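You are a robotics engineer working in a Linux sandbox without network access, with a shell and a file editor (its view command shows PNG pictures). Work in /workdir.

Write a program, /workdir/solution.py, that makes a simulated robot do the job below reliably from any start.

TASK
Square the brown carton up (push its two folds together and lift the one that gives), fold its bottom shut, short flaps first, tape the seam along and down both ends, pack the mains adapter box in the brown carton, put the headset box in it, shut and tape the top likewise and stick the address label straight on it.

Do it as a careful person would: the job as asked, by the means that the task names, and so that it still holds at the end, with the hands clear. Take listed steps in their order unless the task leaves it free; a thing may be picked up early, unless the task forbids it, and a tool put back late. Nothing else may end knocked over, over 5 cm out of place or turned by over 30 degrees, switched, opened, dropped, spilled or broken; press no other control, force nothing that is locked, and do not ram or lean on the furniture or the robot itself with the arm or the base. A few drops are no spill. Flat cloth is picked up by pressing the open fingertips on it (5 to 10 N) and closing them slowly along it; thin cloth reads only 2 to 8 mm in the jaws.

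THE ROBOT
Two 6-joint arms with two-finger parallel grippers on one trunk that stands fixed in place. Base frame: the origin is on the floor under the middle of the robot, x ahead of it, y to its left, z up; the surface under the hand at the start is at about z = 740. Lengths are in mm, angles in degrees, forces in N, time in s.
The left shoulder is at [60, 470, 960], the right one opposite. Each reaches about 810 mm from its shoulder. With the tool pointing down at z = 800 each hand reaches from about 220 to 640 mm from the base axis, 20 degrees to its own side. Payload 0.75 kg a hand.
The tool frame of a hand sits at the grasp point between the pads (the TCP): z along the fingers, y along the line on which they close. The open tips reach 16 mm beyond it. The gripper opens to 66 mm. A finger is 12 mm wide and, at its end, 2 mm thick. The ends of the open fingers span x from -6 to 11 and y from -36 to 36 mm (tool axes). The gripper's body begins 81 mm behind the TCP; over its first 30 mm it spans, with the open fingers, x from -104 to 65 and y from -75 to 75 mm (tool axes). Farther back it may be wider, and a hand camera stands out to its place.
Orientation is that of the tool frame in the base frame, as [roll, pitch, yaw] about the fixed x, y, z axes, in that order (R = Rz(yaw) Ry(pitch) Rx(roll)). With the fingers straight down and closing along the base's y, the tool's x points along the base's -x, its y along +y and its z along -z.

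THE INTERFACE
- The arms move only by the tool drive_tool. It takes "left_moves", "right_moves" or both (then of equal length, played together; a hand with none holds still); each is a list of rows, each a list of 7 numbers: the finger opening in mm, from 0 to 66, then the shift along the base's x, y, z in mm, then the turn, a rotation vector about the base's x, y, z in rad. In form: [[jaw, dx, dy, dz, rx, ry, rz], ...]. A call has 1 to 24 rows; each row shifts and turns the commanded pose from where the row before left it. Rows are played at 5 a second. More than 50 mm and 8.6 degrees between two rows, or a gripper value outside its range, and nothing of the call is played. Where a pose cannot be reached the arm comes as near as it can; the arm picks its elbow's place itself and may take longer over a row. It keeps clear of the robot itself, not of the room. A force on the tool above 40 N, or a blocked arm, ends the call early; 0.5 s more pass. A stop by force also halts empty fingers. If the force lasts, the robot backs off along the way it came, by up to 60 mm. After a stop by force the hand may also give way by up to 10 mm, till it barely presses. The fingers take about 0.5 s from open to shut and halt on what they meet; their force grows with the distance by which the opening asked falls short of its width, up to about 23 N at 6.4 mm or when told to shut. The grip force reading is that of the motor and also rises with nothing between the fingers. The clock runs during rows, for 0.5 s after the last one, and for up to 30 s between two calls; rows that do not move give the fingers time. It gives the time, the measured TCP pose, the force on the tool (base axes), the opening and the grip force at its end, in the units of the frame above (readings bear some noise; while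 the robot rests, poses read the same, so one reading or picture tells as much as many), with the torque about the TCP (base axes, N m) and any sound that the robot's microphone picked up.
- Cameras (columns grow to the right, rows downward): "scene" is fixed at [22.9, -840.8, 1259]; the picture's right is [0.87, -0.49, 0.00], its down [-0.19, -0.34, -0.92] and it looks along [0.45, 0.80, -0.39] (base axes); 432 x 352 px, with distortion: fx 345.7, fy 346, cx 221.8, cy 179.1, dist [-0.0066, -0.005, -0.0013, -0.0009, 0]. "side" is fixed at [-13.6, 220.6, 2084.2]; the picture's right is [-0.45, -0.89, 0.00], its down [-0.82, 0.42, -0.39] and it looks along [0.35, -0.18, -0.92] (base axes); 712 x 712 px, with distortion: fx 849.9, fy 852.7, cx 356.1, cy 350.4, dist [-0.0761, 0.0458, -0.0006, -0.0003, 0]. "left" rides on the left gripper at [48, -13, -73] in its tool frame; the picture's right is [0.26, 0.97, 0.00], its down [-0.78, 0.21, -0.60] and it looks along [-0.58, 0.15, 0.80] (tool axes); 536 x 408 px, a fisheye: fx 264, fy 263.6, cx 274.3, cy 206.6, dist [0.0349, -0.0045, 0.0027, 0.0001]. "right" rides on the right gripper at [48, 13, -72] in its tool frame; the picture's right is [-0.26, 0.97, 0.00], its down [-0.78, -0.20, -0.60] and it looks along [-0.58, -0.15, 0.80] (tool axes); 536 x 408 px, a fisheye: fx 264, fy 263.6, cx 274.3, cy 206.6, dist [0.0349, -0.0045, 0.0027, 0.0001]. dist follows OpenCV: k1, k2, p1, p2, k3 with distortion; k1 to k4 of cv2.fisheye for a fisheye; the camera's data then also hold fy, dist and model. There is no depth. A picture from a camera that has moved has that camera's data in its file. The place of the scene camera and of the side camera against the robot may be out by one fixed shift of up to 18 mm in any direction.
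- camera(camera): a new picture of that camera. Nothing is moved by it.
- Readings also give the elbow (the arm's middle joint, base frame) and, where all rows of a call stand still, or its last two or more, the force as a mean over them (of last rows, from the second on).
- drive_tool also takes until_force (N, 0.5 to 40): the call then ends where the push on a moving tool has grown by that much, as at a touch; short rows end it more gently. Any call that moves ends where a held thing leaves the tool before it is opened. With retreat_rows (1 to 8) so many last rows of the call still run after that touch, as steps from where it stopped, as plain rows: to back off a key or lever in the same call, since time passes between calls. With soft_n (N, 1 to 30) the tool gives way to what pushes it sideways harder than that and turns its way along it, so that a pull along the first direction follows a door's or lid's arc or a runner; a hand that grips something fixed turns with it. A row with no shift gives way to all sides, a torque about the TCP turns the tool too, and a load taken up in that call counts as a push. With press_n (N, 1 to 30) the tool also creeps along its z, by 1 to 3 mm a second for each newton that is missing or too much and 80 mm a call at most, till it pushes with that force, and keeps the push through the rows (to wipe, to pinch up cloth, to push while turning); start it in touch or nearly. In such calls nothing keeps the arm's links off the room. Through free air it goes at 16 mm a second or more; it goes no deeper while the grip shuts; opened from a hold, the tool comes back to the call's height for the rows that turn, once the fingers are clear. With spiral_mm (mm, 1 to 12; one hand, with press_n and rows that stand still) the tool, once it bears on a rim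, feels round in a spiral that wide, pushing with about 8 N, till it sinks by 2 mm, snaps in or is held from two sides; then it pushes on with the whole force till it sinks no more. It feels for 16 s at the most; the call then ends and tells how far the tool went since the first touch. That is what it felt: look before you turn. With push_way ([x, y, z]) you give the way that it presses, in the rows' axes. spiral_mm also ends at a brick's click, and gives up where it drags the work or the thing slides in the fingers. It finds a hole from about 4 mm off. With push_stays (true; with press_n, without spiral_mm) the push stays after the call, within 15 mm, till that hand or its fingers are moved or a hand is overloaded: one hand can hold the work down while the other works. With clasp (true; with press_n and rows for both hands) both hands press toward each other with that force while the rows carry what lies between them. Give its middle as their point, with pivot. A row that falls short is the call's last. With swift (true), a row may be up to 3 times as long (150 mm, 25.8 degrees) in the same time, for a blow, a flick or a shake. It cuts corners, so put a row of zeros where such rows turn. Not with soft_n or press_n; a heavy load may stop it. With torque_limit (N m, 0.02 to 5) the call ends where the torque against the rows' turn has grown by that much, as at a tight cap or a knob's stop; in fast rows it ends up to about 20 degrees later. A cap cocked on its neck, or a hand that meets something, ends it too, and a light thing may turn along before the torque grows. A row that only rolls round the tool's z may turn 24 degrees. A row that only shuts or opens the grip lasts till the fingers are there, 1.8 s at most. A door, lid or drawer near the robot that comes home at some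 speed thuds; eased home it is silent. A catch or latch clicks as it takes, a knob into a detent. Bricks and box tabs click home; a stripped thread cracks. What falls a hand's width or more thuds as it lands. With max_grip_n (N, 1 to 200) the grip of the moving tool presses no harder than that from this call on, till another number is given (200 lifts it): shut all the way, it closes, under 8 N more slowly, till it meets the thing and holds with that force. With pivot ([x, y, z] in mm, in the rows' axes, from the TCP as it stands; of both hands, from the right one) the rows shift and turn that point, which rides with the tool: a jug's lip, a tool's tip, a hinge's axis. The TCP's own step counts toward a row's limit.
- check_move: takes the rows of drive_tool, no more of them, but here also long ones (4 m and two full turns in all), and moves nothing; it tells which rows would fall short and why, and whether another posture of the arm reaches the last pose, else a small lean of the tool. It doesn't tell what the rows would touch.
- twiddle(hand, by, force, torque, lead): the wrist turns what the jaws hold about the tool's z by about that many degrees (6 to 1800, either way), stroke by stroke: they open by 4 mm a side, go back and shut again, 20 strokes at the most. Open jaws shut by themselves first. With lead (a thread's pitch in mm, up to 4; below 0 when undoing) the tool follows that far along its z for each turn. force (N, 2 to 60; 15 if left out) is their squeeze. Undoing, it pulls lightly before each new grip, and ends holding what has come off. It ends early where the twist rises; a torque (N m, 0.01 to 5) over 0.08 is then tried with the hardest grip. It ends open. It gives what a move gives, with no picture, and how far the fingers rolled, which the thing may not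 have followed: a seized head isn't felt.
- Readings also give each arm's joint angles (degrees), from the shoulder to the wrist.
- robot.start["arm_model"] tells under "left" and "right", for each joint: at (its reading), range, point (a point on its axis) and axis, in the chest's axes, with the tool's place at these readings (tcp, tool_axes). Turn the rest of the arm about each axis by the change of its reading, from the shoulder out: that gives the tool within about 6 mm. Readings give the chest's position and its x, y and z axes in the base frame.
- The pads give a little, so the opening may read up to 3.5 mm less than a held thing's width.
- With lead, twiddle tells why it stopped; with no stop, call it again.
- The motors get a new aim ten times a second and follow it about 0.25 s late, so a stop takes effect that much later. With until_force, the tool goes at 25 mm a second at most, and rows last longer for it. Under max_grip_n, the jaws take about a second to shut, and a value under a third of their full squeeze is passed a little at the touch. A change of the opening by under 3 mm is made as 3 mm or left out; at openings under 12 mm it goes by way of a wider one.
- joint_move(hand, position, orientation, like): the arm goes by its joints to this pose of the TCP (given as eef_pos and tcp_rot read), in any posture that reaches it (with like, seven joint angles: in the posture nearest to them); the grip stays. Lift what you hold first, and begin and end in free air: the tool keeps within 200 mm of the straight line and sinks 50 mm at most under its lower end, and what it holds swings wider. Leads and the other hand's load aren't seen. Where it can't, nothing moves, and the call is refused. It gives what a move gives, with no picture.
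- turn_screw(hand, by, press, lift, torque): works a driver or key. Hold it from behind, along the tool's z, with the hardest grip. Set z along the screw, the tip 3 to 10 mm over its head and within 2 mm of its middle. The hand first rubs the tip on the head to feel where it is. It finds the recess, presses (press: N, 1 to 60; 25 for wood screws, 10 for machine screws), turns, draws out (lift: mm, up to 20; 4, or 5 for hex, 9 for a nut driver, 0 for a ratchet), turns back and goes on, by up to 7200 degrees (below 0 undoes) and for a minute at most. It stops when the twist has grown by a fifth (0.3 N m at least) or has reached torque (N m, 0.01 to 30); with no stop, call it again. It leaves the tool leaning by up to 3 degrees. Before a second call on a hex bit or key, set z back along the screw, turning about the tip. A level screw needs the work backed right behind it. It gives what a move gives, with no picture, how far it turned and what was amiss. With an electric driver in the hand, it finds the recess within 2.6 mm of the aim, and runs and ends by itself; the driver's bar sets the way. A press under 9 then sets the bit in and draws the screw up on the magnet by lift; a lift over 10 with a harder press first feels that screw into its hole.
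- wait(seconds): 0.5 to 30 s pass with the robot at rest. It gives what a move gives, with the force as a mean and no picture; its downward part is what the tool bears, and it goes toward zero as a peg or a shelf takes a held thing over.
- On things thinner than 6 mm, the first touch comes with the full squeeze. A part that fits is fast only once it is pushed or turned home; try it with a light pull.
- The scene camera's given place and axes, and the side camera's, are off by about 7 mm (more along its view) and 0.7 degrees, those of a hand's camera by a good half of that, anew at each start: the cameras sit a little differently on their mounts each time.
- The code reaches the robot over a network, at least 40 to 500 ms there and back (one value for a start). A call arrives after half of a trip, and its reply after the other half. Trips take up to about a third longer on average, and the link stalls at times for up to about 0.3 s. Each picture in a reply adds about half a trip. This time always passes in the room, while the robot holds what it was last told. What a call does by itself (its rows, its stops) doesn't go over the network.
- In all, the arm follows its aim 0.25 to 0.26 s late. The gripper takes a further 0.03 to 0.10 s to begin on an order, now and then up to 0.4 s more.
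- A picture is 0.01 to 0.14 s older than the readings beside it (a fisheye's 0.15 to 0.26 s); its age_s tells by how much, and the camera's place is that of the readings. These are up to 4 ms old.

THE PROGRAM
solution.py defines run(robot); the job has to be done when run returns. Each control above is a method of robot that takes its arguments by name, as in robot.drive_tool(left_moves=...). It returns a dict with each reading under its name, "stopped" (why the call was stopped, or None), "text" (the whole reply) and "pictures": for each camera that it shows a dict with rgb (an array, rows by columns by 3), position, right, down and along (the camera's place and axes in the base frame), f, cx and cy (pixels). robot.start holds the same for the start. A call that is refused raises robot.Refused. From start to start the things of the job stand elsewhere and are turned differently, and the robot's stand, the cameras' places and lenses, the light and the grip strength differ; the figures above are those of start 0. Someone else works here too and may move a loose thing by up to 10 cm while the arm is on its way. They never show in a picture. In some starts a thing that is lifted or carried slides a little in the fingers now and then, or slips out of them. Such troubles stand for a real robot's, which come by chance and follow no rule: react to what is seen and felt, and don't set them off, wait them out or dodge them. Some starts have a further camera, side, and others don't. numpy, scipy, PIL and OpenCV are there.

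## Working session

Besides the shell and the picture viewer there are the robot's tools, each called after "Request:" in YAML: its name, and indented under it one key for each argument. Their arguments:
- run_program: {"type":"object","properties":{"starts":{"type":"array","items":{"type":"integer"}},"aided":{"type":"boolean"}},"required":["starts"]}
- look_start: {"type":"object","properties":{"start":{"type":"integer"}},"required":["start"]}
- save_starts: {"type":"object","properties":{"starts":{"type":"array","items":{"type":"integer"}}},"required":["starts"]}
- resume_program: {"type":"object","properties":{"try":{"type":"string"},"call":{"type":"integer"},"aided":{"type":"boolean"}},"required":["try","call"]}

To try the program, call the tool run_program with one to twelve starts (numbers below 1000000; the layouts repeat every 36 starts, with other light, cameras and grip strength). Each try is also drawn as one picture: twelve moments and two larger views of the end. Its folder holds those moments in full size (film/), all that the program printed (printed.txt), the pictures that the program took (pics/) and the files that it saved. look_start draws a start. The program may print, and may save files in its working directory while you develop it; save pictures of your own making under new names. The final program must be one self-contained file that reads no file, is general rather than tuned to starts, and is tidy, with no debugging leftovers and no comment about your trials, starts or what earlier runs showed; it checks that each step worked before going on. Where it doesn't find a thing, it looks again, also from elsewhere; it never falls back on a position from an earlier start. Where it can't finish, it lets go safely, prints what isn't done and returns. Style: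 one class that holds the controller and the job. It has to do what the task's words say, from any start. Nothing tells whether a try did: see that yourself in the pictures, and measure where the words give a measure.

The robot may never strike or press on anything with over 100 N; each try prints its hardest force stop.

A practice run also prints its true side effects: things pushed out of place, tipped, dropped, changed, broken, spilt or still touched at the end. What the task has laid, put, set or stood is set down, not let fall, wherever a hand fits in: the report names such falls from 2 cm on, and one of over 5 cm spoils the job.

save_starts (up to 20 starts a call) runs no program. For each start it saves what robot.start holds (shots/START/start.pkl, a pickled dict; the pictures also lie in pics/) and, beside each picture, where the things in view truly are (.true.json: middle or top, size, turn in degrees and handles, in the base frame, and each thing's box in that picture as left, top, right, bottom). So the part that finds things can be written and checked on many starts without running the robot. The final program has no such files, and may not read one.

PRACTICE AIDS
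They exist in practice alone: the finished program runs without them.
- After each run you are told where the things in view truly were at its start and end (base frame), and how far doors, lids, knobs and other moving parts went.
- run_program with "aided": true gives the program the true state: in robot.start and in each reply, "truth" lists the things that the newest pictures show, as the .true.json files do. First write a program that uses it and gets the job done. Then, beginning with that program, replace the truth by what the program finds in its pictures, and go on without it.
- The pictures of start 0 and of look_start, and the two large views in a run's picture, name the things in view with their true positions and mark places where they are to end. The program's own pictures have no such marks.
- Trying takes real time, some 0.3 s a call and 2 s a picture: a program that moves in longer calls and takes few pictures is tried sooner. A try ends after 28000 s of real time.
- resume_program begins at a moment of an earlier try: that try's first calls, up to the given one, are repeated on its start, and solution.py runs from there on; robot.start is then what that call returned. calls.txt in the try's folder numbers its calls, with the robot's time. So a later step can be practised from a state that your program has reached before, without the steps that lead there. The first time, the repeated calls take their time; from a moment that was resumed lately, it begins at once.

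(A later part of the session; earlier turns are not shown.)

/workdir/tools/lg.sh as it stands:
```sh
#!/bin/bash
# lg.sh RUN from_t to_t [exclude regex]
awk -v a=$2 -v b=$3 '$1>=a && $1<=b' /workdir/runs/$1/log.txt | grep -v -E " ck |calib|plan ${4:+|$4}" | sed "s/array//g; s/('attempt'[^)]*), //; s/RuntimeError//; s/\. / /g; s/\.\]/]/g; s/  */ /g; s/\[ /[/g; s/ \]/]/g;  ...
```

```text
truly, parts that move: brown carton back wall turns from 90 (shut) to 0 (open) degrees: 178 at the start, 45 to 178 on the way, 90.5 at the end; brown carton right wall turns from 90 (shut) to 0 (open) degrees: 2 at the start, 2 to 135 on the way, 89.5 at the end; brown carton back bottom flap turns from 90 (shut) to 0 (open) degrees: 0 at the start, -0.5 to 90.3 on the way, 90 at the end; brown carton back top flap turns from 90 (shut) to 0 (open) degrees: 0 at the start, -25.4 to 90.3 on the way, 90.2 at the end; brown carton right bottom flap turns from 90 (shut) to 0 (open) degrees: -0 at the start, -0.4 to 107 on the way, 89.7 at the end; brown carton right top flap turns from 90 (shut) to 0 (open) degrees: -0 at the start, -0.5 to 104.1 on the way, 89.9 at the end; brown carton front bottom flap turns from 90 (shut) to 0 (open) degrees: 0 at the start, -10.9 to 90.3 on the way, 90 at the end; brown carton left wall turns from 90 (shut) to 0 (open) degrees: 2 at the start, 2 to 135 on the way, 89.5 at the end
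The job is done.

start 95: the program ran to its end; ended at 943 s after 501 calls; force stops 0; side effects: none; picture: runs/094_start95/film.png
truly, at the start (base frame, mm): brown carton middle [365.0, -171.0, 742.0], turned -50.0 degrees; mains adapter box middle [310.0, 62.0, 758.0], turned 65.0 degrees; brown carton inside top [331.0, -199.0, 818.0], turned -50.0 degrees; headset box middle [433.0, 92.0, 756.0], turned 99.0 degrees; address label middle [547.0, 19.0, 815.0], turned -88.0 degrees; brown carton back wall middle [462.0, -285.0, 751.0], turned to 178.0 degrees (shut 90.0, open 0.0); brown carton back bottom flap middle [394.0, -342.0, 751.0], turned to 0.0 degrees (shut 90.0, open 0.0); brown carton right wall middle [485.0, -312.0, 744.0], turned to 2.0 degrees (shut 90.0, open 0.0); brown carton right bottom flap middle [420.0, -367.0, 744.0], turned to -0.0 degrees (shut 90.0, open 0.0); brown carton back top flap middle [530.0, -228.0, 751.0], turned to 0.0 degrees (shut 90.0, open 0.0); brown carton right top flap middle [549.0, -257.0, 744.0], turned to -0.0 degrees (shut 90.0, open 0.0); brown carton front bottom flap middle [297.0, -228.0, 742.0], turned to 0.0 degrees (shut 90.0, open 0.0); brown carton left wall middle [343.0, -144.0, 748.0], turned to 2.0 degrees (shut 90.0, open 0.0); brown carton left bottom flap middle [278.0, -198.0, 748.0], turned to 0.0 degrees (shut 90.0, open 0.0); brown carton front top flap middle [433.0, -113.0, 742.0], turned to 0.0 degrees (shut 90.0, open 0.0); brown carton left top flap middle [407.0, -89.0, 748.0], turned to 0.0 degrees (shut 90.0, open 0.0)
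truly, at the end (base frame, mm): brown carton middle [417.0, -65.0, 792.0], turned -46.0 degrees; mains adapter box middle [395.0, -151.0, 765.0], turned 133.0 degrees; brown carton inside top [362.0, -118.0, 748.0], turned -46.0 degrees; headset box middle [325.0, -83.0, 763.0], turned -44.0 degrees; address label middle [324.0, -113.0, 845.0], turned -135.0 degrees; brown carton back top flap middle [335.0, -146.0, 843.0], turned to 90.2 degrees (shut 90.0, open 0.0); brown carton right top flap middle [413.0, -172.0, 839.0], turned to 89.9 degrees (shut 90.0, open 0.0); brown carton back wall middle [308.0, -173.0, 792.0], turned to 90.8 degrees (shut 90.0, open 0.0); brown carton front top flap middle [389.0, -91.0, 843.0], turned to 90.2 degrees (shut 90.0, open 0.0); brown carton right wall middle [440.0, -200.0, 792.0], turned to 89.2 degrees (shut 90.0, open 0.0); brown carton left top flap middle [311.0, -66.0, 839.0], turned to 89.9 degrees (shut 90.0, open 0.0); brown carton back bottom flap middle [335.0, -146.0, 742.0], turned to 90.0 degrees (shut 90.0, open 0.0); brown carton right bottom flap middle [413.0, -172.0, 745.0], turned to 89.7 degrees (shut 90.0, open 0.0); brown carton left wall middle [285.0, -38.0, 792.0], turned to 89.2 degrees (shut 90.0, open 0.0); brown carton front bottom flap middle [389.0, -91.0, 742.0], turned to 90.0 degrees (shut 90.0, open 0.0); brown carton left bottom flap middle [311.0, -66.0, 745.0], turned to 89.7 degrees (shut 90.0, open 0.0)
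truly, parts that move: brown carton back wall turns from 90 (shut) to 0 (open) degrees: 178 at the start, 45 to 178 on the way, 90.8 at the end; brown carton back bottom flap turns from 90 (shut) to 0 (open) degrees: 0 at the start, -1 to 90.3 on the way, 90 at the end; brown carton right wall turns from 90 (shut) to 0 (open) degrees: 2 at the start, 2 to 135 on the way, 89.2 at the end; brown carton right bottom flap turns from 90 (shut) to 0 (open) degrees: -0 at the start, -0.2 to 106.8 on the way, 89.7 at the end; brown carton back top flap turns from 90 (shut) to 0 (open) degrees: 0 at the start, -23.8 to 90.3 on the way, 90.2 at the end; brown carton right top flap turns from 90 (shut) to 0 (open) degrees: -0 at the start, -1.5 to 106.3 on the way, 89.9 at the end; brown carton front bottom flap turns from 90 (shut) to 0 (open) degrees: 0 at the start, -10.2 to 90.3 on the way, 90 at the end; brown carton left wall turns from 90 (shut) to 0 (open) degrees: 2 at the start, 2 to 135 on the way, 89.2 at the end
FAIL pack the mains adapter box RuntimeError('the mains adapter box is not between the fingers')
The job is done.

start 107: the program ran to its end; ended at 902 s after 477 calls; force stops 1, the hardest at 50 N; side effects: none; picture: runs/094_start107/film.png
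truly, at the start (base frame, mm): brown carton middle [280.0, -78.0, 742.0], turned -63.0 degrees; mains adapter box middle [240.0, 166.0, 758.0], turned 102.0 degrees; brown carton inside top [240.0, -98.0, 818.0], turned -63.0 degrees; headset box middle [332.0, 241.0, 756.0], turned -96.0 degrees; address label middle [426.0, 222.0, 815.0], turned -81.0 degrees; brown carton front top flap middle [359.0, -37.0, 742.0], turned to 0.0 degrees (shut 90.0, open 0.0); brown carton left top flap middle [339.0, -8.0, 748.0], turned to 0.0 degrees (shut 90.0, open 0.0); brown carton left wall middle [264.0, -47.0, 748.0], turned to 2.0 degrees (shut 90.0, open 0.0); brown carton back wall middle [349.0, -211.0, 751.0], turned to 178.0 degrees (shut 90.0, open 0.0); brown carton back top flap middle [428.0, -170.0, 751.0], turned to 0.0 degrees (shut 90.0, open 0.0); brown carton front bottom flap middle [201.0, -119.0, 742.0], turned to 0.0 degrees (shut 90.0, open 0.0); brown carton left bottom flap middle [188.0, -86.0, 748.0], turned to 0.0 degrees (shut 90.0, open 0.0); brown carton back bottom flap middle [270.0, -252.0, 751.0], turned to 0.0 degrees (shut 90.0, open 0.0); label feeder middle [452.0, 226.0, 777.0], turned -81.0 degrees; leaflet middle [672.0, -54.0, 873.0], turned -87.0 degrees; blue tape gun middle [361.0, -417.0, 769.0], turned 9.0 degrees
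truly, at the end (base frame, mm): brown carton middle [419.0, -36.0, 792.0], turned -43.0 degrees; address label middle [426.0, 222.0, 815.0], turned -80.0 degrees; brown carton left top flap middle [309.0, -41.0, 839.0], turned to 90.0 degrees (shut 90.0, open 0.0); brown carton back top flap middle [336.0, -117.0, 843.0], turned to 90.1 degrees (shut 90.0, open 0.0); brown carton front top flap middle [392.0, -64.0, 843.0], turned to 90.3 degrees (shut 90.0, open 0.0); brown carton left wall middle [283.0, -14.0, 792.0], turned to 92.0 degrees (shut 90.0, open 0.0); brown carton right top flap middle [419.0, -140.0, 839.0], turned to 90.0 degrees (shut 90.0, open 0.0); brown carton back wall middle [310.0, -144.0, 792.0], turned to 88.0 degrees (shut 90.0, open 0.0); brown carton right wall middle [445.0, -167.0, 792.0], turned to 92.0 degrees (shut 90.0, open 0.0); label feeder middle [452.0, 226.0, 777.0], turned -80.0 degrees; blue tape gun middle [370.0, -448.0, 769.0], turned 14.0 degrees
truly, parts that move: brown carton front top flap turns from 90 (shut) to 0 (open) degrees: 0 at the start, -10.2 to 90.3 on the way, 90.3 at the end; brown carton left top flap turns from 90 (shut) to 0 (open) degrees: 0 at the start, 0 to 102.9 on the way, 90 at the end; brown carton left wall turns from 90 (shut) to 0 (open) degrees: 2 at the start, 2 to 135 on the way, 92 at the end; brown carton back wall turns from 90 (shut) to 0 (open) degrees: 178 at the start, 45 to 178 on the way, 88 at the end; brown carton back top flap turns from 90 (shut) to 0 (open) degrees: 0 at the start, -23.4 to 90.3 on the way, 90.1 at the end; brown carton front bottom flap turns from 90 (shut) to 0 (open) degrees: 0 at the start, -18.9 to 90.3 on the way, 90 at the end; brown carton left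 bottom flap turns from 90 (shut) to 0 (open) degrees: 0 at the start, -0.2 to 108 on the way, 89.7 at the end; brown carton back bottom flap turns from 90 (shut) to 0 (open) degrees: 0 at the start, -0.3 to 90.3 on the way, 90 at the end
FAIL make room RuntimeError('a move was cut short (stopped in row 3 (left hand): the force on the tool passed its limit at 50 N (the re
FAIL shut and tape the bottom RuntimeError('a long flap is jammed')
FAIL stick the label on RuntimeError('a move was cut short (left hand out of reach, approached as far as the arm can)')
FAIL recover RuntimeError('a move was cut short (left hand out of reach, approached as far as the arm can)')
FAIL stick the label on RuntimeError('the label is not on the carton')
given up

start 103: the program ran to its end; ended at 869 s after 458 calls; force stops 0; side effects: none; picture: runs/094_start103/film.png
truly, at the start (base frame, mm): brown carton middle [470.0, -58.0, 742.0], turned -83.0 degrees; mains adapter box middle [414.0, 166.0, 758.0], turned 102.0 degrees; brown carton inside top [426.0, -63.0, 818.0], turned -83.0 degrees; headset box middle [563.0, 151.0, 756.0], turned 61.0 degrees; address label middle [690.0, 247.0, 815.0], turned -77.0 degrees; brown carton left bottom flap middle [382.0, -33.0, 748.0], turned to 0.0 degrees (shut 90.0, open 0.0); brown carton front bottom flap middle [382.0, -68.0, 742.0], turned to 0.0 degrees (shut 90.0, open 0.0); brown carton back bottom flap middle [400.0, -217.0, 751.0], turned to 0.0 degrees (shut 90.0, open 0.0); brown carton left wall middle [466.0, -23.0, 748.0], turned to 2.0 degrees (shut 90.0, open 0.0); brown carton right bottom flap middle [408.0, -251.0, 744.0], turned to -0.0 degrees (shut 90.0, open 0.0); brown carton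 back wall middle [488.0, -207.0, 751.0], turned to 178.0 degrees (shut 90.0, open 0.0); label feeder middle [716.0, 253.0, 777.0], turned -77.0 degrees; brown carton right wall middle [492.0, -242.0, 744.0], turned to 2.0 degrees (shut 90.0, open 0.0); brown carton left top flap middle [551.0, -13.0, 748.0], turned to 0.0 degrees (shut 90.0, open 0.0); brown carton front top flap middle [559.0, -47.0, 742.0], turned to 0.0 degrees (shut 90.0, open 0.0); brown carton back top flap middle [576.0, -196.0, 751.0], turned to 0.0 degrees (shut 90.0, open 0.0)
truly, at the end (base frame, mm): brown carton middle [514.0, -41.0, 792.0], turned -42.0 degrees; mains adapter box middle [496.0, -114.0, 765.0], turned -42.0 degrees; brown carton inside top [462.0, -98.0, 748.0], turned -42.0 degrees; headset box middle [415.0, -50.0, 763.0], turned 139.0 degrees; address label middle [444.0, -121.0, 845.0], turned -133.0 degrees; brown carton back top flap middle [432.0, -123.0, 843.0], turned to 90.2 degrees (shut 90.0, open 0.0); brown carton back wall middle [407.0, -151.0, 792.0], turned to 88.0 degrees (shut 90.0, open 0.0); brown carton right top flap middle [516.0, -144.0, 839.0], turned to 89.9 degrees (shut 90.0, open 0.0); brown carton left top flap middle [405.0, -47.0, 839.0], turned to 89.9 degrees (shut 90.0, open 0.0); brown carton front top flap middle [488.0, -69.0, 843.0], turned to 90.2 degrees (shut 90.0, open 0.0); brown carton right wall middle [543.0, -171.0, 792.0], turned to 92.0 degrees (shut 90.0, open 0.0); brown carton back bottom flap middle [432.0, -123.0, 742.0], turned to 90.0 degrees (shut 90.0, open 0.0); brown carton left wall middle [377.0, -21.0, 792.0], turned to 92.0 degrees (shut 90.0, open 0.0); brown carton right bottom flap middle [516.0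, -144.0, 745.0], turned to 89.7 degrees (shut 90.0, open 0.0); brown carton left bottom flap middle [405.0, -47.0, 745.0], turned to 89.7 degrees (shut 90.0, open 0.0); blue tape gun middle [549.0, -451.0, 769.0], turned 31.0 degrees
truly, parts that move: brown carton left bottom flap turns from 90 (shut) to 0 (open) degrees: 0 at the start, -5.7 to 101.3 on the way, 89.7 at the end; brown carton front bottom flap turns from 90 (shut) to 0 (open) degrees: 0 at the start, -10 to 90.3 on the way, 90 at the end; brown carton back bottom flap turns from 90 (shut) to 0 (open) degrees: 0 at the start, 0 to 90.3 on the way, 90 at the end; brown carton left wall turns from 90 (shut) to 0 (open) degrees: 2 at the start, 2 to 133.2 on the way, 92 at the end; brown carton right bottom flap turns from 90 (shut) to 0 (open) degrees: -0 at the start, -0 to 105.4 on the way, 89.7 at the end; brown carton back wall turns from 90 (shut) to 0 (open) degrees: 178 at the start, 46.8 to 178 on the way, 88 at the end; brown carton right wall turns from 90 (shut) to 0 (open) degrees: 2 at the start, 2 to 133.2 on the way, 92 at the end; brown carton left top flap turns from 90 (shut) to 0 (open) degrees: 0 at the start, 0 to 99.9 on the way, 89.9 at the end
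The job is done.

start 130: the program ran to its end; ended at 821 s after 453 calls; force stops 0; side effects: none; picture: runs/094_start130/film.png
truly, at the start (base frame, mm): brown carton middle [394.0, -227.0, 742.0], turned -75.0 degrees; mains adapter box middle [349.0, 101.0, 758.0], turned 153.0 degrees; brown carton inside top [351.0, -238.0, 818.0], turned -75.0 degrees; headset box middle [454.0, -26.0, 756.0], turned -113.0 degrees; address label middle [570.0, 36.0, 815.0], turned -80.0 degrees; brown carton back wall middle [432.0, -372.0, 751.0], turned to 178.0 degrees (shut 90.0, open 0.0); brown carton right wall middle [442.0, -406.0, 744.0], turned to 2.0 degrees (shut 90.0, open 0.0); brown carton back top flap middle [518.0, -349.0, 751.0], turned to 0.0 degrees (shut 90.0, open 0.0); brown carton back bottom flap middle [347.0, -395.0, 751.0], turned to 0.0 degrees (shut 90.0, open 0.0); brown carton right bottom flap middle [359.0, -427.0, 744.0], turned to -0.0 degrees (shut 90.0, open 0.0); brown carton left wall middle [384.0, -193.0, 748.0], turned to 2.0 degrees (shut 90.0, open 0.0); brown carton front top flap middle [479.0, -204.0, 742.0], turned to 0.0 degrees (shut 90.0, open 0.0); brown carton front bottom flap middle [308.0, -250.0, 742.0], turned to 0.0 degrees (shut 90.0, open 0.0); blue tape gun middle [492.0, -560.0, 769.0], turned 24.0 degrees; brown carton left top flap middle [467.0, -171.0, 748.0], turned to 0.0 degrees (shut 90.0, open 0.0); brown carton left bottom flap middle [302.0, -215.0, 748.0], turned to 0.0 degrees (shut 90.0, open 0.0)
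truly, at the end (base frame, mm): brown carton middle [413.0, -57.0, 792.0], turned -44.0 degrees; mains adapter box middle [395.0, -144.0, 765.0], turned 135.0 degrees; brown carton inside top [360.0, -113.0, 748.0], turned -44.0 degrees; headset box middle [317.0, -68.0, 763.0], turned -41.0 degrees; address label middle [313.0, -109.0, 845.0], turned -134.0 degrees; brown carton back top flap middle [331.0, -138.0, 843.0], turned to 90.1 degrees (shut 90.0, open 0.0); brown carton right top flap middle [412.0, -162.0, 839.0], turned to 89.9 degrees (shut 90.0, open 0.0); brown carton back wall middle [304.0, -166.0, 792.0], turned to 88.9 degrees (shut 90.0, open 0.0); brown carton front top flap middle [386.0, -85.0, 843.0], turned to 90.2 degrees (shut 90.0, open 0.0); brown carton right wall middle [439.0, -189.0, 792.0], turned to 91.1 degrees (shut 90.0, open 0.0); brown carton left top flap middle [305.0, -61.0, 839.0], turned to 89.9 degrees (shut 90.0, open 0.0); brown carton back bottom flap middle [331.0, -138.0, 742.0], turned to 90.0 degrees (shut 90.0, open 0.0); brown carton left wall middle [278.0, -34.0, 792.0], turned to 91.1 degrees (shut 90.0, open 0.0); brown carton front bottom flap middle [386.0, -85.0, 742.0], turned to 90.0 degrees (shut 90.0, open 0.0); brown carton left bottom flap middle [305.0, -61.0, 745.0], turned to 89.7 degrees (shut 90.0, open 0.0); blue tape gun middle [506.0, -556.0, 769.0], turned 23.0 degrees
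truly, parts that move: brown carton back wall turns from 90 (shut) to 0 (open) degrees: 178 at the start, 45 to 178 on the way, 88.9 at the end; brown carton right wall turns from 90 (shut) to 0 (open) degrees: 2 at the start, 2 to 135 on the way, 91.1 at the end; brown carton back top flap turns from 90 (shut) to 0 (open) degrees: 0 at the start, -24.1 to 90.3 on the way, 90.1 at the end; brown carton back bottom flap turns from 90 (shut) to 0 (open) degrees: 0 at the start, 0 to 90.3 on the way, 90 at the end; brown carton right bottom flap turns from 90 (shut) to 0 (open) degrees: -0 at the start, -0.4 to 104.1 on the way, 89.7 at the end; brown carton left wall turns from 90 (shut) to 0 (open) degrees: 2 at the start, 2 to 135 on the way, 91.1 at the end; brown carton front top flap turns from 90 (shut) to 0 (open) degrees: 0 at the start, -10.4 to 90.3 on the way, 90.2 at the end; brown carton front bottom flap turns from 90 (shut) to 0 (open) degrees: 0 at the start, -14.6 to 90.3 on the way, 90 at the end
The job is done.

start 145: the program ran to its end; ended at 835 s after 452 calls; force stops 0; side effects: none; picture: runs/094_start145/film.png
truly, at the start (base frame, mm): brown carton middle [390.0, -88.0, 742.0], turned -81.0 degrees; mains adapter box middle [279.0, 239.0, 758.0], turned 78.0 degrees; brown carton inside top [346.0, -95.0, 818.0], turned -81.0 degrees; headset box middle [273.0, 106.0, 756.0], turned 67.0 degrees; address label middle [481.0, 205.0, 815.0], turned -90.0 degrees; brown carton left bottom flap middle [300.0, -66.0, 748.0], turned to 0.0 degrees (shut 90.0, open 0.0); brown carton front bottom flap middle [302.0, -102.0, 742.0], turned to 0.0 degrees (shut 90.0, open 0.0); brown carton left wall middle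 [384.0, -53.0, 748.0], turned to 2.0 degrees (shut 90.0, open 0.0); label feeder middle [507.0, 205.0, 777.0], turned -90.0 degrees; brown carton back bottom flap middle [325.0, -250.0, 751.0], turned to 0.0 degrees (shut 90.0, open 0.0); brown carton back wall middle [413.0, -236.0, 751.0], turned to 178.0 degrees (shut 90.0, open 0.0); brown carton left top flap middle [468.0, -40.0, 748.0], turned to 0.0 degrees (shut 90.0, open 0.0); brown carton front top flap middle [477.0, -74.0, 742.0], turned to 0.0 degrees (shut 90.0, open 0.0); brown carton right bottom flap middle [335.0, -284.0, 744.0], turned to -0.0 degrees (shut 90.0, open 0.0); brown carton right wall middle [419.0, -271.0, 744.0], turned to 2.0 degrees (shut 90.0, open 0.0); brown carton back top flap middle [501.0, -222.0, 751.0], turned to 0.0 degrees (shut 90.0, open 0.0)
truly, at the end (base frame, mm): brown carton middle [432.0, -43.0, 792.0], turned -43.0 degrees; mains adapter box middle [411.0, -129.0, 765.0], turned 135.0 degrees; brown carton inside top [380.0, -99.0, 748.0], turned -43.0 degrees; headset box middle [331.0, -57.0, 763.0], turned 140.0 degrees; address label middle [363.0, -121.0, 845.0], turned -133.0 degrees; brown carton back top flap middle [351.0, -125.0, 843.0], turned to 90.2 degrees (shut 90.0, open 0.0); brown carton right top flap middle [433.0, -147.0, 839.0], turned to 89.9 degrees (shut 90.0, open 0.0); brown carton back wall middle [325.0, -153.0, 792.0], turned to 88.5 degrees (shut 90.0, open 0.0); brown carton front top flap middle [406.0, -71.0, 843.0], turned to 90.2 degrees (shut 90.0, open 0.0); brown carton right wall middle [460.0, -174.0, 792.0], turned to 91.5 degrees (shut 90.0, open 0.0); brown carton left top flap middle [324.0, -48.0, 839.0], turned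 to 89.9 degrees (shut 90.0, open 0.0); blue tape gun middle [410.0, -464.0, 769.0], turned 10.0 degrees; label feeder middle [507.0, 205.0, 777.0], turned -90.0 degrees; brown carton back bottom flap middle [351.0, -125.0, 742.0], turned to 90.0 degrees (shut 90.0, open 0.0); brown carton right bottom flap middle [433.0, -147.0, 745.0], turned to 89.7 degrees (shut 90.0, open 0.0); brown carton left wall middle [296.0, -22.0, 792.0], turned to 91.5 degrees (shut 90.0, open 0.0)
truly, parts that move: brown carton left bottom flap turns from 90 (shut) to 0 (open) degrees: 0 at the start, -0.1 to 104.4 on the way, 89.7 at the end; brown carton front bottom flap turns from 90 (shut) to 0 (open) degrees: 0 at the start, -11.1 to 90.3 on the way, 90 at the end; brown carton left wall turns from 90 (shut) to 0 (open) degrees: 2 at the start, 2 to 129.7 on the way, 91.5 at the end; brown carton back bottom flap turns from 90 (shut) to 0 (open) degrees: 0 at the start, -0.5 to 90.3 on the way, 90 at the end; brown carton back wall turns from 90 (shut) to 0 (open) degrees: 178 at the start, 50.3 to 178 on the way, 88.5 at the end; brown carton left top flap turns from 90 (shut) to 0 (open) degrees: 0 at the start, 0 to 104.3 on the way, 89.9 at the end; brown carton front top flap turns from 90 (shut) to 0 (open) degrees: 0 at the start, -10.4 to 90.3 on the way, 90.2 at the end; brown carton right bottom flap turns from 90 (shut) to 0 (open) degrees: -0 at the start, -0 to 103.6 on the way, 89.7 at the end
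The job is done.

start 147: the program ran to its end; ended at 811 s after 452 calls; force stops 0; side effects: none; picture: runs/094_start147/film.png
truly, at the start (base frame, mm): brown carton middle [470.0, -78.0, 742.0], turned -99.0 degrees; mains adapter box middle [380.0, 133.0, 758.0], turned 77.0 degrees; brown carton inside top [426.0, -71.0, 818.0], turned -99.0 degrees; headset box middle [471.0, 111.0, 756.0], turned -105.0 degrees; address label middle [622.0, 145.0, 815.0], turned -128.0 degrees; brown carton back bottom flap middle [360.0, -213.0, 751.0], turned to 0.0 degrees (shut 90.0, open 0.0); brown carton back wall middle [448.0, -226.0, 751.0], turned to 178.0 degrees (shut 90.0, open 0.0); brown carton right bottom flap middle [358.0, -248.0, 744.0], turned to -0.0 degrees (shut 90.0, open 0.0); brown carton front bottom flap middle [382.0, -65.0, 742.0], turned to 0.0 degrees (shut 90.0, open 0.0); brown carton left bottom flap middle [391.0, -31.0, 748.0], turned to 0.0 degrees (shut 90.0, open 0.0); brown carton back top flap middle [535.0, -240.0, 751.0], turned to 0.0 degrees (shut 90.0, open 0.0); brown carton left wall middle [475.0, -43.0, 748.0], turned to 2.0 degrees (shut 90.0, open 0.0); brown carton front top flap middle [558.0, -91.0, 742.0], turned to 0.0 degrees (shut 90.0, open 0.0); brown carton left top flap middle [559.0, -56.0, 748.0], turned to 0.0 degrees (shut 90.0, open 0.0); label feeder middle [642.0, 129.0, 777.0], turned -128.0 degrees; blue tape gun middle [590.0, -476.0, 769.0], turned -6.0 degrees
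truly, at the end (base frame, mm): brown carton middle [469.0, -47.0, 792.0], turned -43.0 degrees; mains adapter box middle [452.0, -129.0, 765.0], turned -41.0 degrees; brown carton inside top [417.0, -103.0, 748.0], turned -43.0 degrees; headset box middle [372.0, -58.0, 763.0], turned -42.0 degrees; address label middle [399.0, -126.0, 845.0], turned -133.0 degrees; brown carton back top flap middle [387.0, -128.0, 843.0], turned to 90.2 degrees (shut 90.0, open 0.0); brown carton back wall middle [361.0, -156.0, 792.0], turned to 88.6 degrees (shut 90.0, open 0.0); brown carton right top flap middle [470.0, -151.0, 839.0], turned to 89.9 degrees (shut 90.0, open 0.0); brown carton left top flap middle [361.0, -52.0, 839.0], turned to 89.9 degrees (shut 90.0, open 0.0); brown carton front top flap middle [443.0, -75.0, 843.0], turned to 90.2 degrees (shut 90.0, open 0.0); brown carton right wall middle [497.0, -178.0, 792.0], turned to 91.4 degrees (shut 90.0, open 0.0); brown carton back bottom flap middle [387.0, -128.0, 742.0], turned to 90.0 degrees (shut 90.0, open 0.0); brown carton left wall middle [333.0, -25.0, 792.0], turned to 91.4 degrees (shut 90.0, open 0.0); brown carton left bottom flap middle [361.0, -52.0, 745.0], turned to 89.7 degrees (shut 90.0, open 0.0); brown carton front bottom flap middle [443.0, -75.0, 742.0], turned to 90.0 degrees (shut 90.0, open 0.0)
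truly, parts that move: brown carton back bottom flap turns from 90 (shut) to 0 (open) degrees: 0 at the start, 0 to 90.3 on the way, 90 at the end; brown carton back wall turns from 90 (shut) to 0 (open) degrees: 178 at the start, 45 to 178 on the way, 88.6 at the end; brown carton right bottom flap turns from 90 (shut) to 0 (open) degrees: -0 at the start, -0.3 to 105.1 on the way, 89.7 at the end; brown carton front bottom flap turns from 90 (shut) to 0 (open) degrees: 0 at the start, -12.1 to 90.3 on the way, 90 at the end; brown carton left bottom flap turns from 90 (shut) to 0 (open) degrees: 0 at the start, -0.3 to 105.6 on the way, 89.7 at the end; brown carton back top flap turns from 90 (shut) to 0 (open) degrees: 0 at the start, -21.3 to 90.3 on the way, 90.2 at the end; brown carton left wall turns from 90 (shut) to 0 (open) degrees: 2 at the start, 2 to 135 on the way, 91.4 at the end; brown carton front top flap turns from 90 (shut) to 0 (open) degrees: 0 at the start, -10.1 to 90.3 on the way, 90.2 at the end
The job is done.

start 148: the program ran to its end; ended at 819 s after 452 calls; force stops 0; side effects: none; picture: runs/094_start148/film.png
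truly, at the start (base frame, mm): brown carton middle [366.0, -37.0, 742.0], turned -67.0 degrees; mains adapter box middle [305.0, 196.0, 758.0], turned 89.0 degrees; brown carton inside top [325.0, -55.0, 818.0], turned -67.0 degrees; headset box middle [404.0, 156.0, 756.0], turned -2.0 degrees; address label middle [592.0, 200.0, 815.0], turned -55.0 degrees; brown carton left bottom flap middle [274.0, -38.0, 748.0], turned to 0.0 degrees (shut 90.0, open 0.0); brown carton front bottom flap middle [284.0, -72.0, 742.0], turned to 0.0 degrees (shut 90.0, open 0.0); brown carton left wall middle [352.0, -5.0, 748.0], turned to 2.0 degrees (shut 90.0, open 0.0); brown carton back bottom flap middle [342.0, -210.0, 751.0], turned to 0.0 degrees (shut 90.0, open 0.0); brown carton left top flap middle [430.0, 28.0, 748.0], turned to 0.0 degrees (shut 90.0, open 0.0); brown carton front top flap middle [448.0, -3.0, 742.0], turned to 0.0 degrees (shut 90.0, open 0.0); brown carton back wall middle [424.0, -176.0, 751.0], turned to 178.0 degrees (shut 90.0, open 0.0); brown carton right bottom flap middle [359.0, -241.0, 744.0], turned to -0.0 degrees (shut 90.0, open 0.0); brown carton right wall middle [437.0, -208.0, 744.0], turned to 2.0 degrees (shut 90.0, open 0.0); label feeder middle [613.0, 215.0, 777.0], turned -55.0 degrees; brown carton back top flap middle [506.0, -141.0, 751.0], turned to 0.0 degrees (shut 90.0, open 0.0)
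truly, at the end (base frame, mm): brown carton middle [426.0, -28.0, 792.0], turned -39.0 degrees; mains adapter box middle [414.0, -113.0, 765.0], turned -43.0 degrees; brown carton inside top [378.0, -88.0, 748.0], turned -39.0 degrees; headset box middle [326.0, -48.0, 763.0], turned -34.0 degrees; address label middle [336.0, -95.0, 845.0], turned -129.0 degrees; brown carton back top flap middle [350.0, -114.0, 843.0], turned to 90.2 degrees (shut 90.0, open 0.0); brown carton right top flap middle [434.0, -131.0, 839.0], turned to 89.9 degrees (shut 90.0, open 0.0); brown carton back wall middle [326.0, -144.0, 792.0], turned to 88.1 degrees (shut 90.0, open 0.0); brown carton front top flap middle [402.0, -58.0, 843.0], turned to 90.2 degrees (shut 90.0, open 0.0); brown carton left top flap middle [318.0, -41.0, 839.0], turned to 89.9 degrees (shut 90.0, open 0.0); brown carton right wall middle [463.0, -156.0, 792.0], turned to 91.9 degrees (shut 90.0, open 0.0); brown carton back bottom flap middle [350.0, -114.0, 742.0], turned to 90.0 degrees (shut 90.0, open 0.0); blue tape gun middle [487.0, -373.0, 769.0], turned 0.0 degrees; brown carton left wall middle [289.0, -16.0, 792.0], turned to 91.9 degrees (shut 90.0, open 0.0); brown carton left bottom flap middle [318.0, -41.0, 745.0], turned to 89.7 degrees (shut 90.0, open 0.0); brown carton front bottom flap middle [402.0, -58.0, 742.0], turned to 90.0 degrees (shut 90.0, open 0.0)
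truly, parts that move: brown carton left bottom flap turns from 90 (shut) to 0 (open) degrees: 0 at the start, -0.1 to 100.3 on the way, 89.7 at the end; brown carton front bottom flap turns from 90 (shut) to 0 (open) degrees: 0 at the start, -11.9 to 90.3 on the way, 90 at the end; brown carton left wall turns from 90 (shut) to 0 (open) degrees: 2 at the start, 2 to 135 on the way, 91.9 at the end; brown carton back bottom flap turns from 90 (shut) to 0 (open) degrees: 0 at the start, 0 to 90.3 on the way, 90 at the end; brown carton left top flap turns from 90 (shut) to 0 (open) degrees: 0 at the start, 0 to 106.4 on the way, 89.9 at the end; brown carton front top flap turns from 90 (shut) to 0 (open) degrees: 0 at the start, -10.5 to 90.3 on the way, 90.2 at the end; brown carton back wall turns from 90 (shut) to 0 (open) degrees: 178 at the start, 45 to 178 on the way, 88.1 at the end; brown carton right bottom flap turns from 90 (shut) to 0 (open) degrees: -0 at the start, -0 to 107.4 on the way, 89.7 at the end
The job is done.

start 149: the program ran to its end; ended at 926 s after 441 calls; force stops 0; side effects: none; picture: runs/094_start149/film.png
truly, at the start (base frame, mm): mains adapter box middle [254.0, 137.0, 758.0], turned 49.0 degrees; brown carton inside top [387.0, 17.0, 818.0], turned -100.0 degrees; headset box middle [270.0, 258.0, 756.0], turned 178.0 degrees; address label middle [538.0, 208.0, 815.0], turned -76.0 degrees; brown carton back bottom flap middle [318.0, -123.0, 751.0], turned to 0.0 degrees (shut 90.0, open 0.0); brown carton front bottom flap middle [343.0, 24.0, 742.0], turned to 0.0 degrees (shut 90.0, open 0.0); brown carton left bottom flap middle [353.0, 58.0, 748.0], turned to 0.0 degrees (shut 90.0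, open 0.0); label feeder middle [563.0, 214.0, 777.0], turned -76.0 degrees; brown carton back wall middle [406.0, -138.0, 751.0], turned to 178.0 degrees (shut 90.0, open 0.0); brown carton left wall middle [437.0, 44.0, 748.0], turned to 2.0 degrees (shut 90.0, open 0.0); brown carton back top flap middle [493.0, -153.0, 751.0], turned to 0.0 degrees (shut 90.0, open 0.0); brown carton left top flap middle [521.0, 30.0, 748.0], turned to 0.0 degrees (shut 90.0, open 0.0); brown carton front top flap middle [519.0, -6.0, 742.0], turned to 0.0 degrees (shut 90.0, open 0.0)
truly, at the end (base frame, mm): brown carton middle [421.0, -34.0, 792.0], turned -41.0 degrees; mains adapter box middle [403.0, -122.0, 765.0], turned 140.0 degrees; brown carton inside top [371.0, -92.0, 748.0], turned -41.0 degrees; headset box middle [321.0, -52.0, 763.0], turned 140.0 degrees; address label middle [349.0, -111.0, 845.0], turned -132.0 degrees; brown carton back top flap middle [341.0, -117.0, 843.0], turned to 90.2 degrees (shut 90.0, open 0.0); brown carton right top flap middle [425.0, -137.0, 839.0], turned to 89.9 degrees (shut 90.0, open 0.0); brown carton back wall middle [316.0, -146.0, 792.0], turned to 88.0 degrees (shut 90.0, open 0.0); brown carton front top flap middle [396.0, -63.0, 843.0], turned to 90.2 degrees (shut 90.0, open 0.0); brown carton right wall middle [453.0, -164.0, 792.0], turned to 92.0 degrees (shut 90.0, open 0.0); brown carton left top flap middle [312.0, -43.0, 839.0], turned to 89.9 degrees (shut 90.0, open 0.0); blue tape gun middle [409.0, -436.0, 769.0], turned 32.0 degrees; brown carton back bottom flap middle [341.0, -117.0, 742.0], turned to 90.0 degrees (shut 90.0, open 0.0); brown carton left wall middle [284.0, -17.0, 792.0], turned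 to 92.0 degrees (shut 90.0, open 0.0); label feeder middle [563.0, 214.0, 777.0], turned -76.0 degrees; brown carton left bottom flap middle [312.0, -43.0, 745.0], turned to 89.7 degrees (shut 90.0, open 0.0)
truly, parts that move: brown carton back bottom flap turns from 90 (shut) to 0 (open) degrees: 0 at the start, -0.4 to 90.4 on the way, 90 at the end; brown carton front bottom flap turns from 90 (shut) to 0 (open) degrees: 0 at the start, -9.4 to 90.3 on the way, 90 at the end; brown carton left bottom flap turns from 90 (shut) to 0 (open) degrees: 0 at the start, -0.5 to 102.3 on the way, 89.7 at the end; brown carton back wall turns from 90 (shut) to 0 (open) degrees: 178 at the start, 45 to 178 on the way, 88 at the end; brown carton left wall turns from 90 (shut) to 0 (open) degrees: 2 at the start, 2 to 135 on the way, 92 at the end; brown carton back top flap turns from 90 (shut) to 0 (open) degrees: 0 at the start, -18.2 to 90.3 on the way, 90.2 at the end; brown carton left top flap turns from 90 (shut) to 0 (open) degrees: 0 at the start, -0.1 to 104.4 on the way, 89.9 at the end; brown carton front top flap turns from 90 (shut) to 0 (open) degrees: 0 at the start, -10.5 to 90.3 on the way, 90.2 at the end
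The job is done.

start 157: the program ran to its end; ended at 824 s after 448 calls; force stops 0; side effects: none; picture: runs/094_start157/film.png
truly, at the start (base frame, mm): brown carton middle [355.0, -171.0, 742.0], turned -92.0 degrees; mains adapter box middle [336.0, 41.0, 758.0], turned -72.0 degrees; brown carton inside top [310.0, -170.0, 818.0], turned -92.0 degrees; headset box middle [371.0, 210.0, 756.0], turned -148.0 degrees; address label middle [516.0, 183.0, 815.0], turned -112.0 degrees; brown carton left wall middle [356.0, -136.0, 748.0], turned to 2.0 degrees (shut 90.0, open 0.0); brown carton left top flap middle [441.0, -139.0, 748.0], turned to 0.0 degrees (shut 90.0, open 0.0); brown carton front top flap middle [444.0, -174.0, 742.0], turned to 0.0 degrees (shut 90.0, open 0.0); brown carton left bottom flap middle [271.0, -134.0, 748.0], turned to 0.0 degrees (shut 90.0, open 0.0); brown carton front bottom flap middle [266.0, -169.0, 742.0], turned to 0.0 degrees (shut 90.0, open 0.0); brown carton back wall middle [350.0, -321.0, 751.0], turned to 178.0 degrees (shut 90.0, open 0.0); brown carton back top flap middle [439.0, -324.0, 751.0], turned to 0.0 degrees (shut 90.0, open 0.0); label feeder middle [540.0, 173.0, 777.0], turned -112.0 degrees; brown carton back bottom flap middle [261.0, -318.0, 751.0], turned to 0.0 degrees (shut 90.0, open 0.0); leaflet middle [696.0, -271.0, 873.0], turned -87.0 degrees
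truly, at the end (base frame, mm): brown carton middle [411.0, -43.0, 792.0], turned -42.0 degrees; mains adapter box middle [394.0, -130.0, 765.0], turned -42.0 degrees; brown carton inside top [359.0, -99.0, 748.0], turned -42.0 degrees; headset box middle [309.0, -55.0, 763.0], turned -39.0 degrees; address label middle [323.0, -111.0, 845.0], turned -132.0 degrees; brown carton back top flap middle [330.0, -125.0, 843.0], turned to 90.2 degrees (shut 90.0, open 0.0); brown carton right top flap middle [413.0, -147.0, 839.0], turned to 89.9 degrees (shut 90.0, open 0.0); brown carton back wall middle [304.0, -154.0, 792.0], turned to 88.5 degrees (shut 90.0, open 0.0); brown carton right wall middle [440.0, -173.0, 792.0], turned to 91.5 degrees (shut 90.0, open 0.0); brown carton front top flap middle [385.0, -71.0, 843.0], turned to 90.2 degrees (shut 90.0, open 0.0); brown carton left top flap middle [302.0, -49.0, 839.0], turned to 89.9 degrees (shut 90.0, open 0.0); brown carton back bottom flap middle [330.0, -125.0, 742.0], turned to 90.0 degrees (shut 90.0, open 0.0); label feeder middle [540.0, 173.0, 777.0], turned -112.0 degrees; brown carton left wall middle [275.0, -23.0, 792.0], turned to 91.5 degrees (shut 90.0, open 0.0); brown carton front bottom flap middle [385.0, -71.0, 742.0], turned to 90.0 degrees (shut 90.0, open 0.0); brown carton left bottom flap middle [302.0, -49.0, 745.0], turned to 89.7 degrees (shut 90.0, open 0.0)
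truly, parts that move: brown carton left wall turns from 90 (shut) to 0 (open) degrees: 2 at the start, 2 to 135 on the way, 91.5 at the end; brown carton left top flap turns from 90 (shut) to 0 (open) degrees: 0 at the start, -0.1 to 104.8 on the way, 89.9 at the end; brown carton front top flap turns from 90 (shut) to 0 (open) degrees: 0 at the start, -10.1 to 90.3 on the way, 90.2 at the end; brown carton left bottom flap turns from 90 (shut) to 0 (open) degrees: 0 at the start, -0.2 to 102.9 on the way, 89.7 at the end; brown carton front bottom flap turns from 90 (shut) to 0 (open) degrees: 0 at the start, -12.8 to 90.3 on the way, 90 at the end; brown carton back wall turns from 90 (shut) to 0 (open) degrees: 178 at the start, 45 to 178 on the way, 88.5 at the end; brown carton back top flap turns from 90 (shut) to 0 (open) degrees: 0 at the start, -24.3 to 90.3 on the way, 90.2 at the end; brown carton back bottom flap turns from 90 (shut) to 0 (open) degrees: 0 at the start, -0.4 to 90.3 on the way, 90 at the end
The job is done.
```

```bash
cd /workdir; cp src/main.py src/main_094.py; for r in 78 72 93 95 107 103 130 145 147 148 149 157; do echo $r pushes $(grep -c "\. push_folds" runs/094_start$r/log.txt) $(grep "find tape gun" runs/094_start$r/log.txt | sed 's/.*gun \[/[/; s/ err.*//; s/  */ /g' | sed -n '1p;$p' | tr '\n' ' ') $(grep " grip " runs/094_start$r/log.txt | sed 's/.*grip//; s/ y .*//; s/  */ /g; s/-16.5//' | tr '\n' ' '); done; W=200 tools/lg.sh 094_start107 830 910
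```

```text
78 pushes 4 [ 373.1 -419.3 11. ] [ 383.1 -418.3 14. ] [-44.8 -5.2] beta 53.2 [-45.2 -5.2] beta 53.5
72 pushes 1 [ 515.1 -511.1 -0.4] [ 522.4 -514.6 6.3] [-44.8 -4.5] beta 54.1 [-44.7 -4. ] beta 54.6
93 pushes 1 [ 516.1 -488. -6.7] [ 528.2 -496.1 -14.9] [-46.1 -5.3] beta 53.3 [-43.6 -5.3] beta 53.4
95 pushes 2 [ 468.4 -536.5 1. ] [ 476.6 -540.2 0.7] [-44.7 -3.9] beta 53.5 [-47. -4. ] beta 53.6
107 pushes 1 [ 352.4 -426. 9.4] [ 363.5 -455.9 14.1] [-44.9 -5. ] beta 53.9 [-44.2 -3.3] beta 54.6
103 pushes 1 [ 542.5 -447.4 32.4] [ 562.2 -441.2 32. ] [-44.2 -4. ] beta 53.8 [-44. -4.4] beta 53.3
130 pushes 1 [ 498.1 -555.6 24.8] [ 506.3 -559.4 23.7] [-40.6 -4.5] beta 54.2 [-42.6 -6. ] beta 53.3
145 pushes 1 [ 394.2 -461.5 10.5] [ 402.5 -461.6 9.8] [-41.6 -3. ] beta 54.6 [-41.9 -3.7] beta 54.2
147 pushes 1 [ 587.9 -475.8 -6.1] [ 595.8 -486.7 -16.5] [-42.4 -4.4] beta 54.0 [-42.2 -3.6] beta 54.2
148 pushes 1 [ 469.5 -381.4 -1. ] [ 496.2 -381.8 -2.4] [-43.9 -1.1] beta 55.5 [-44.6 -3.8] beta 53.4
149 pushes 1 [ 394.4 -442. 32.7] [ 400.5 -438.8 30.7] [-44.5 -4.7] beta 53.6 [-47. -6.3] beta 52.4
157 pushes 1 [ 474.1 -601.4 5. ] [ 500.4 -607.2 4.9] [-58.6 -4.5] beta 53.6 [-43.9 -3. ] beta 54.1
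 832 L1195 l tip[13 13 4] lag[-1 -1 2] F[-4 3 19] g0.0 | r tip[-196 13 215] lag[0 -1 -2] F[-8 10 -2] g23.8 G[b3 lean-0 t91] C[0 -4 1] B bt90 ft90 lt90 rt90 lw92 snap
 834 L1196 l tip[12 13 26] lag[0 -1 2] F[-1 0 -4] g0.0 G[b1 lean-1 t91] C[0 -4 1] B bt90 ft90 lt90 rt90 lw92 
 836 L1197 l tip[-66 190 81] lag[0 -3 2] F[10 3 -2] g0.0 G[b2 lean-0 t91] C[0 -4 1] B bt90 ft90 lt90 rt90 lw92 
 838 L1198 l tip[-66 189 81] lag[0 -2 2] F[8 2 -2] g0.0 | r tip[-79 14 287] lag[-1 -2 -6] F[0 1 -8] g22.7 G[b5 lean0 t91] C[0 -4 1] B bt90 ft90 lt90 rt90 lw92 
 838 tape_motion [358.6 -98.4 -43.2] z792 tilt 90 B bt90 ft90 lt90 rt90 lw92 
 846 L1139 r tip[292 -225 162] lag[1 0 -2] F[7 5 -3] g22.0 
 848 L1140 r tip[294 -224 63] lag[0 -1 -4] F[0 0 0] g22.0 
 855 L1141 r tip[242 -296 -81] lag[-4 -3 -5] F[0 2 2] g22.0 
 856 L1143 r tip[239 -300 -84] lag[-1 0 -1] F[1 0 2] g49.7 
 858 L1144 r tip[239 -301 75] lag[-1 1 0] F[0 0 -4] g49.7 
 869 tape 999999999999999999999 98788877766666665 99999999999999999 B bt90 ft90 lt90 rt90 lw92 (201, 0.84)
 883 find address label [419.4 213 8.6] err [-1.6 -0.4 -1.3] (52, 1.0)
 886 L1328 l tip[-239 180 35] lag[1 0 -2] F[2 -1 3] g29.9 
 888 L1329 l tip[-228 196 -10] lag[0 0 0] F[-4 1 3] g23.8 
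 888 FAIL stick the label on ('a move was cut short (left hand out of reach, approached as far as the arm can)') [('stick_label', 1598), ('pull_label', 1329)] call 464
 888 fail [358.6 -98.4 -43.2] z792 tilt 90 B bt90 ft90 lt90 rt90 lw92 
 889 FAIL recover ('a move was cut short (left hand out of reach, approached as far as the arm can)') [('recover', 1632), ('withdraw', 1624)] call 467
 889 fail [358.6 -98.4 -43.2] z792 tilt 90 B bt90 ft90 lt90 rt90 lw92 
 901 look [362 -99 -44 88 87 90 89 90] err [3.6 -0.4 -0.9] z792 B bt90 ft90 lt90 rt90 lw92 fit (276, 0.91)
 901 find address label None err None (0, 0.0)
 901 FAIL stick the label on ('the label is not on the carton') [('stick_label', 1604), ('expect', 360)] call 475
 901 fail [358.6 -98.4 -43.2] z792 tilt 90 B bt90 ft90 lt90 rt90 lw92 
 901 end cpu 105 MB 194
```

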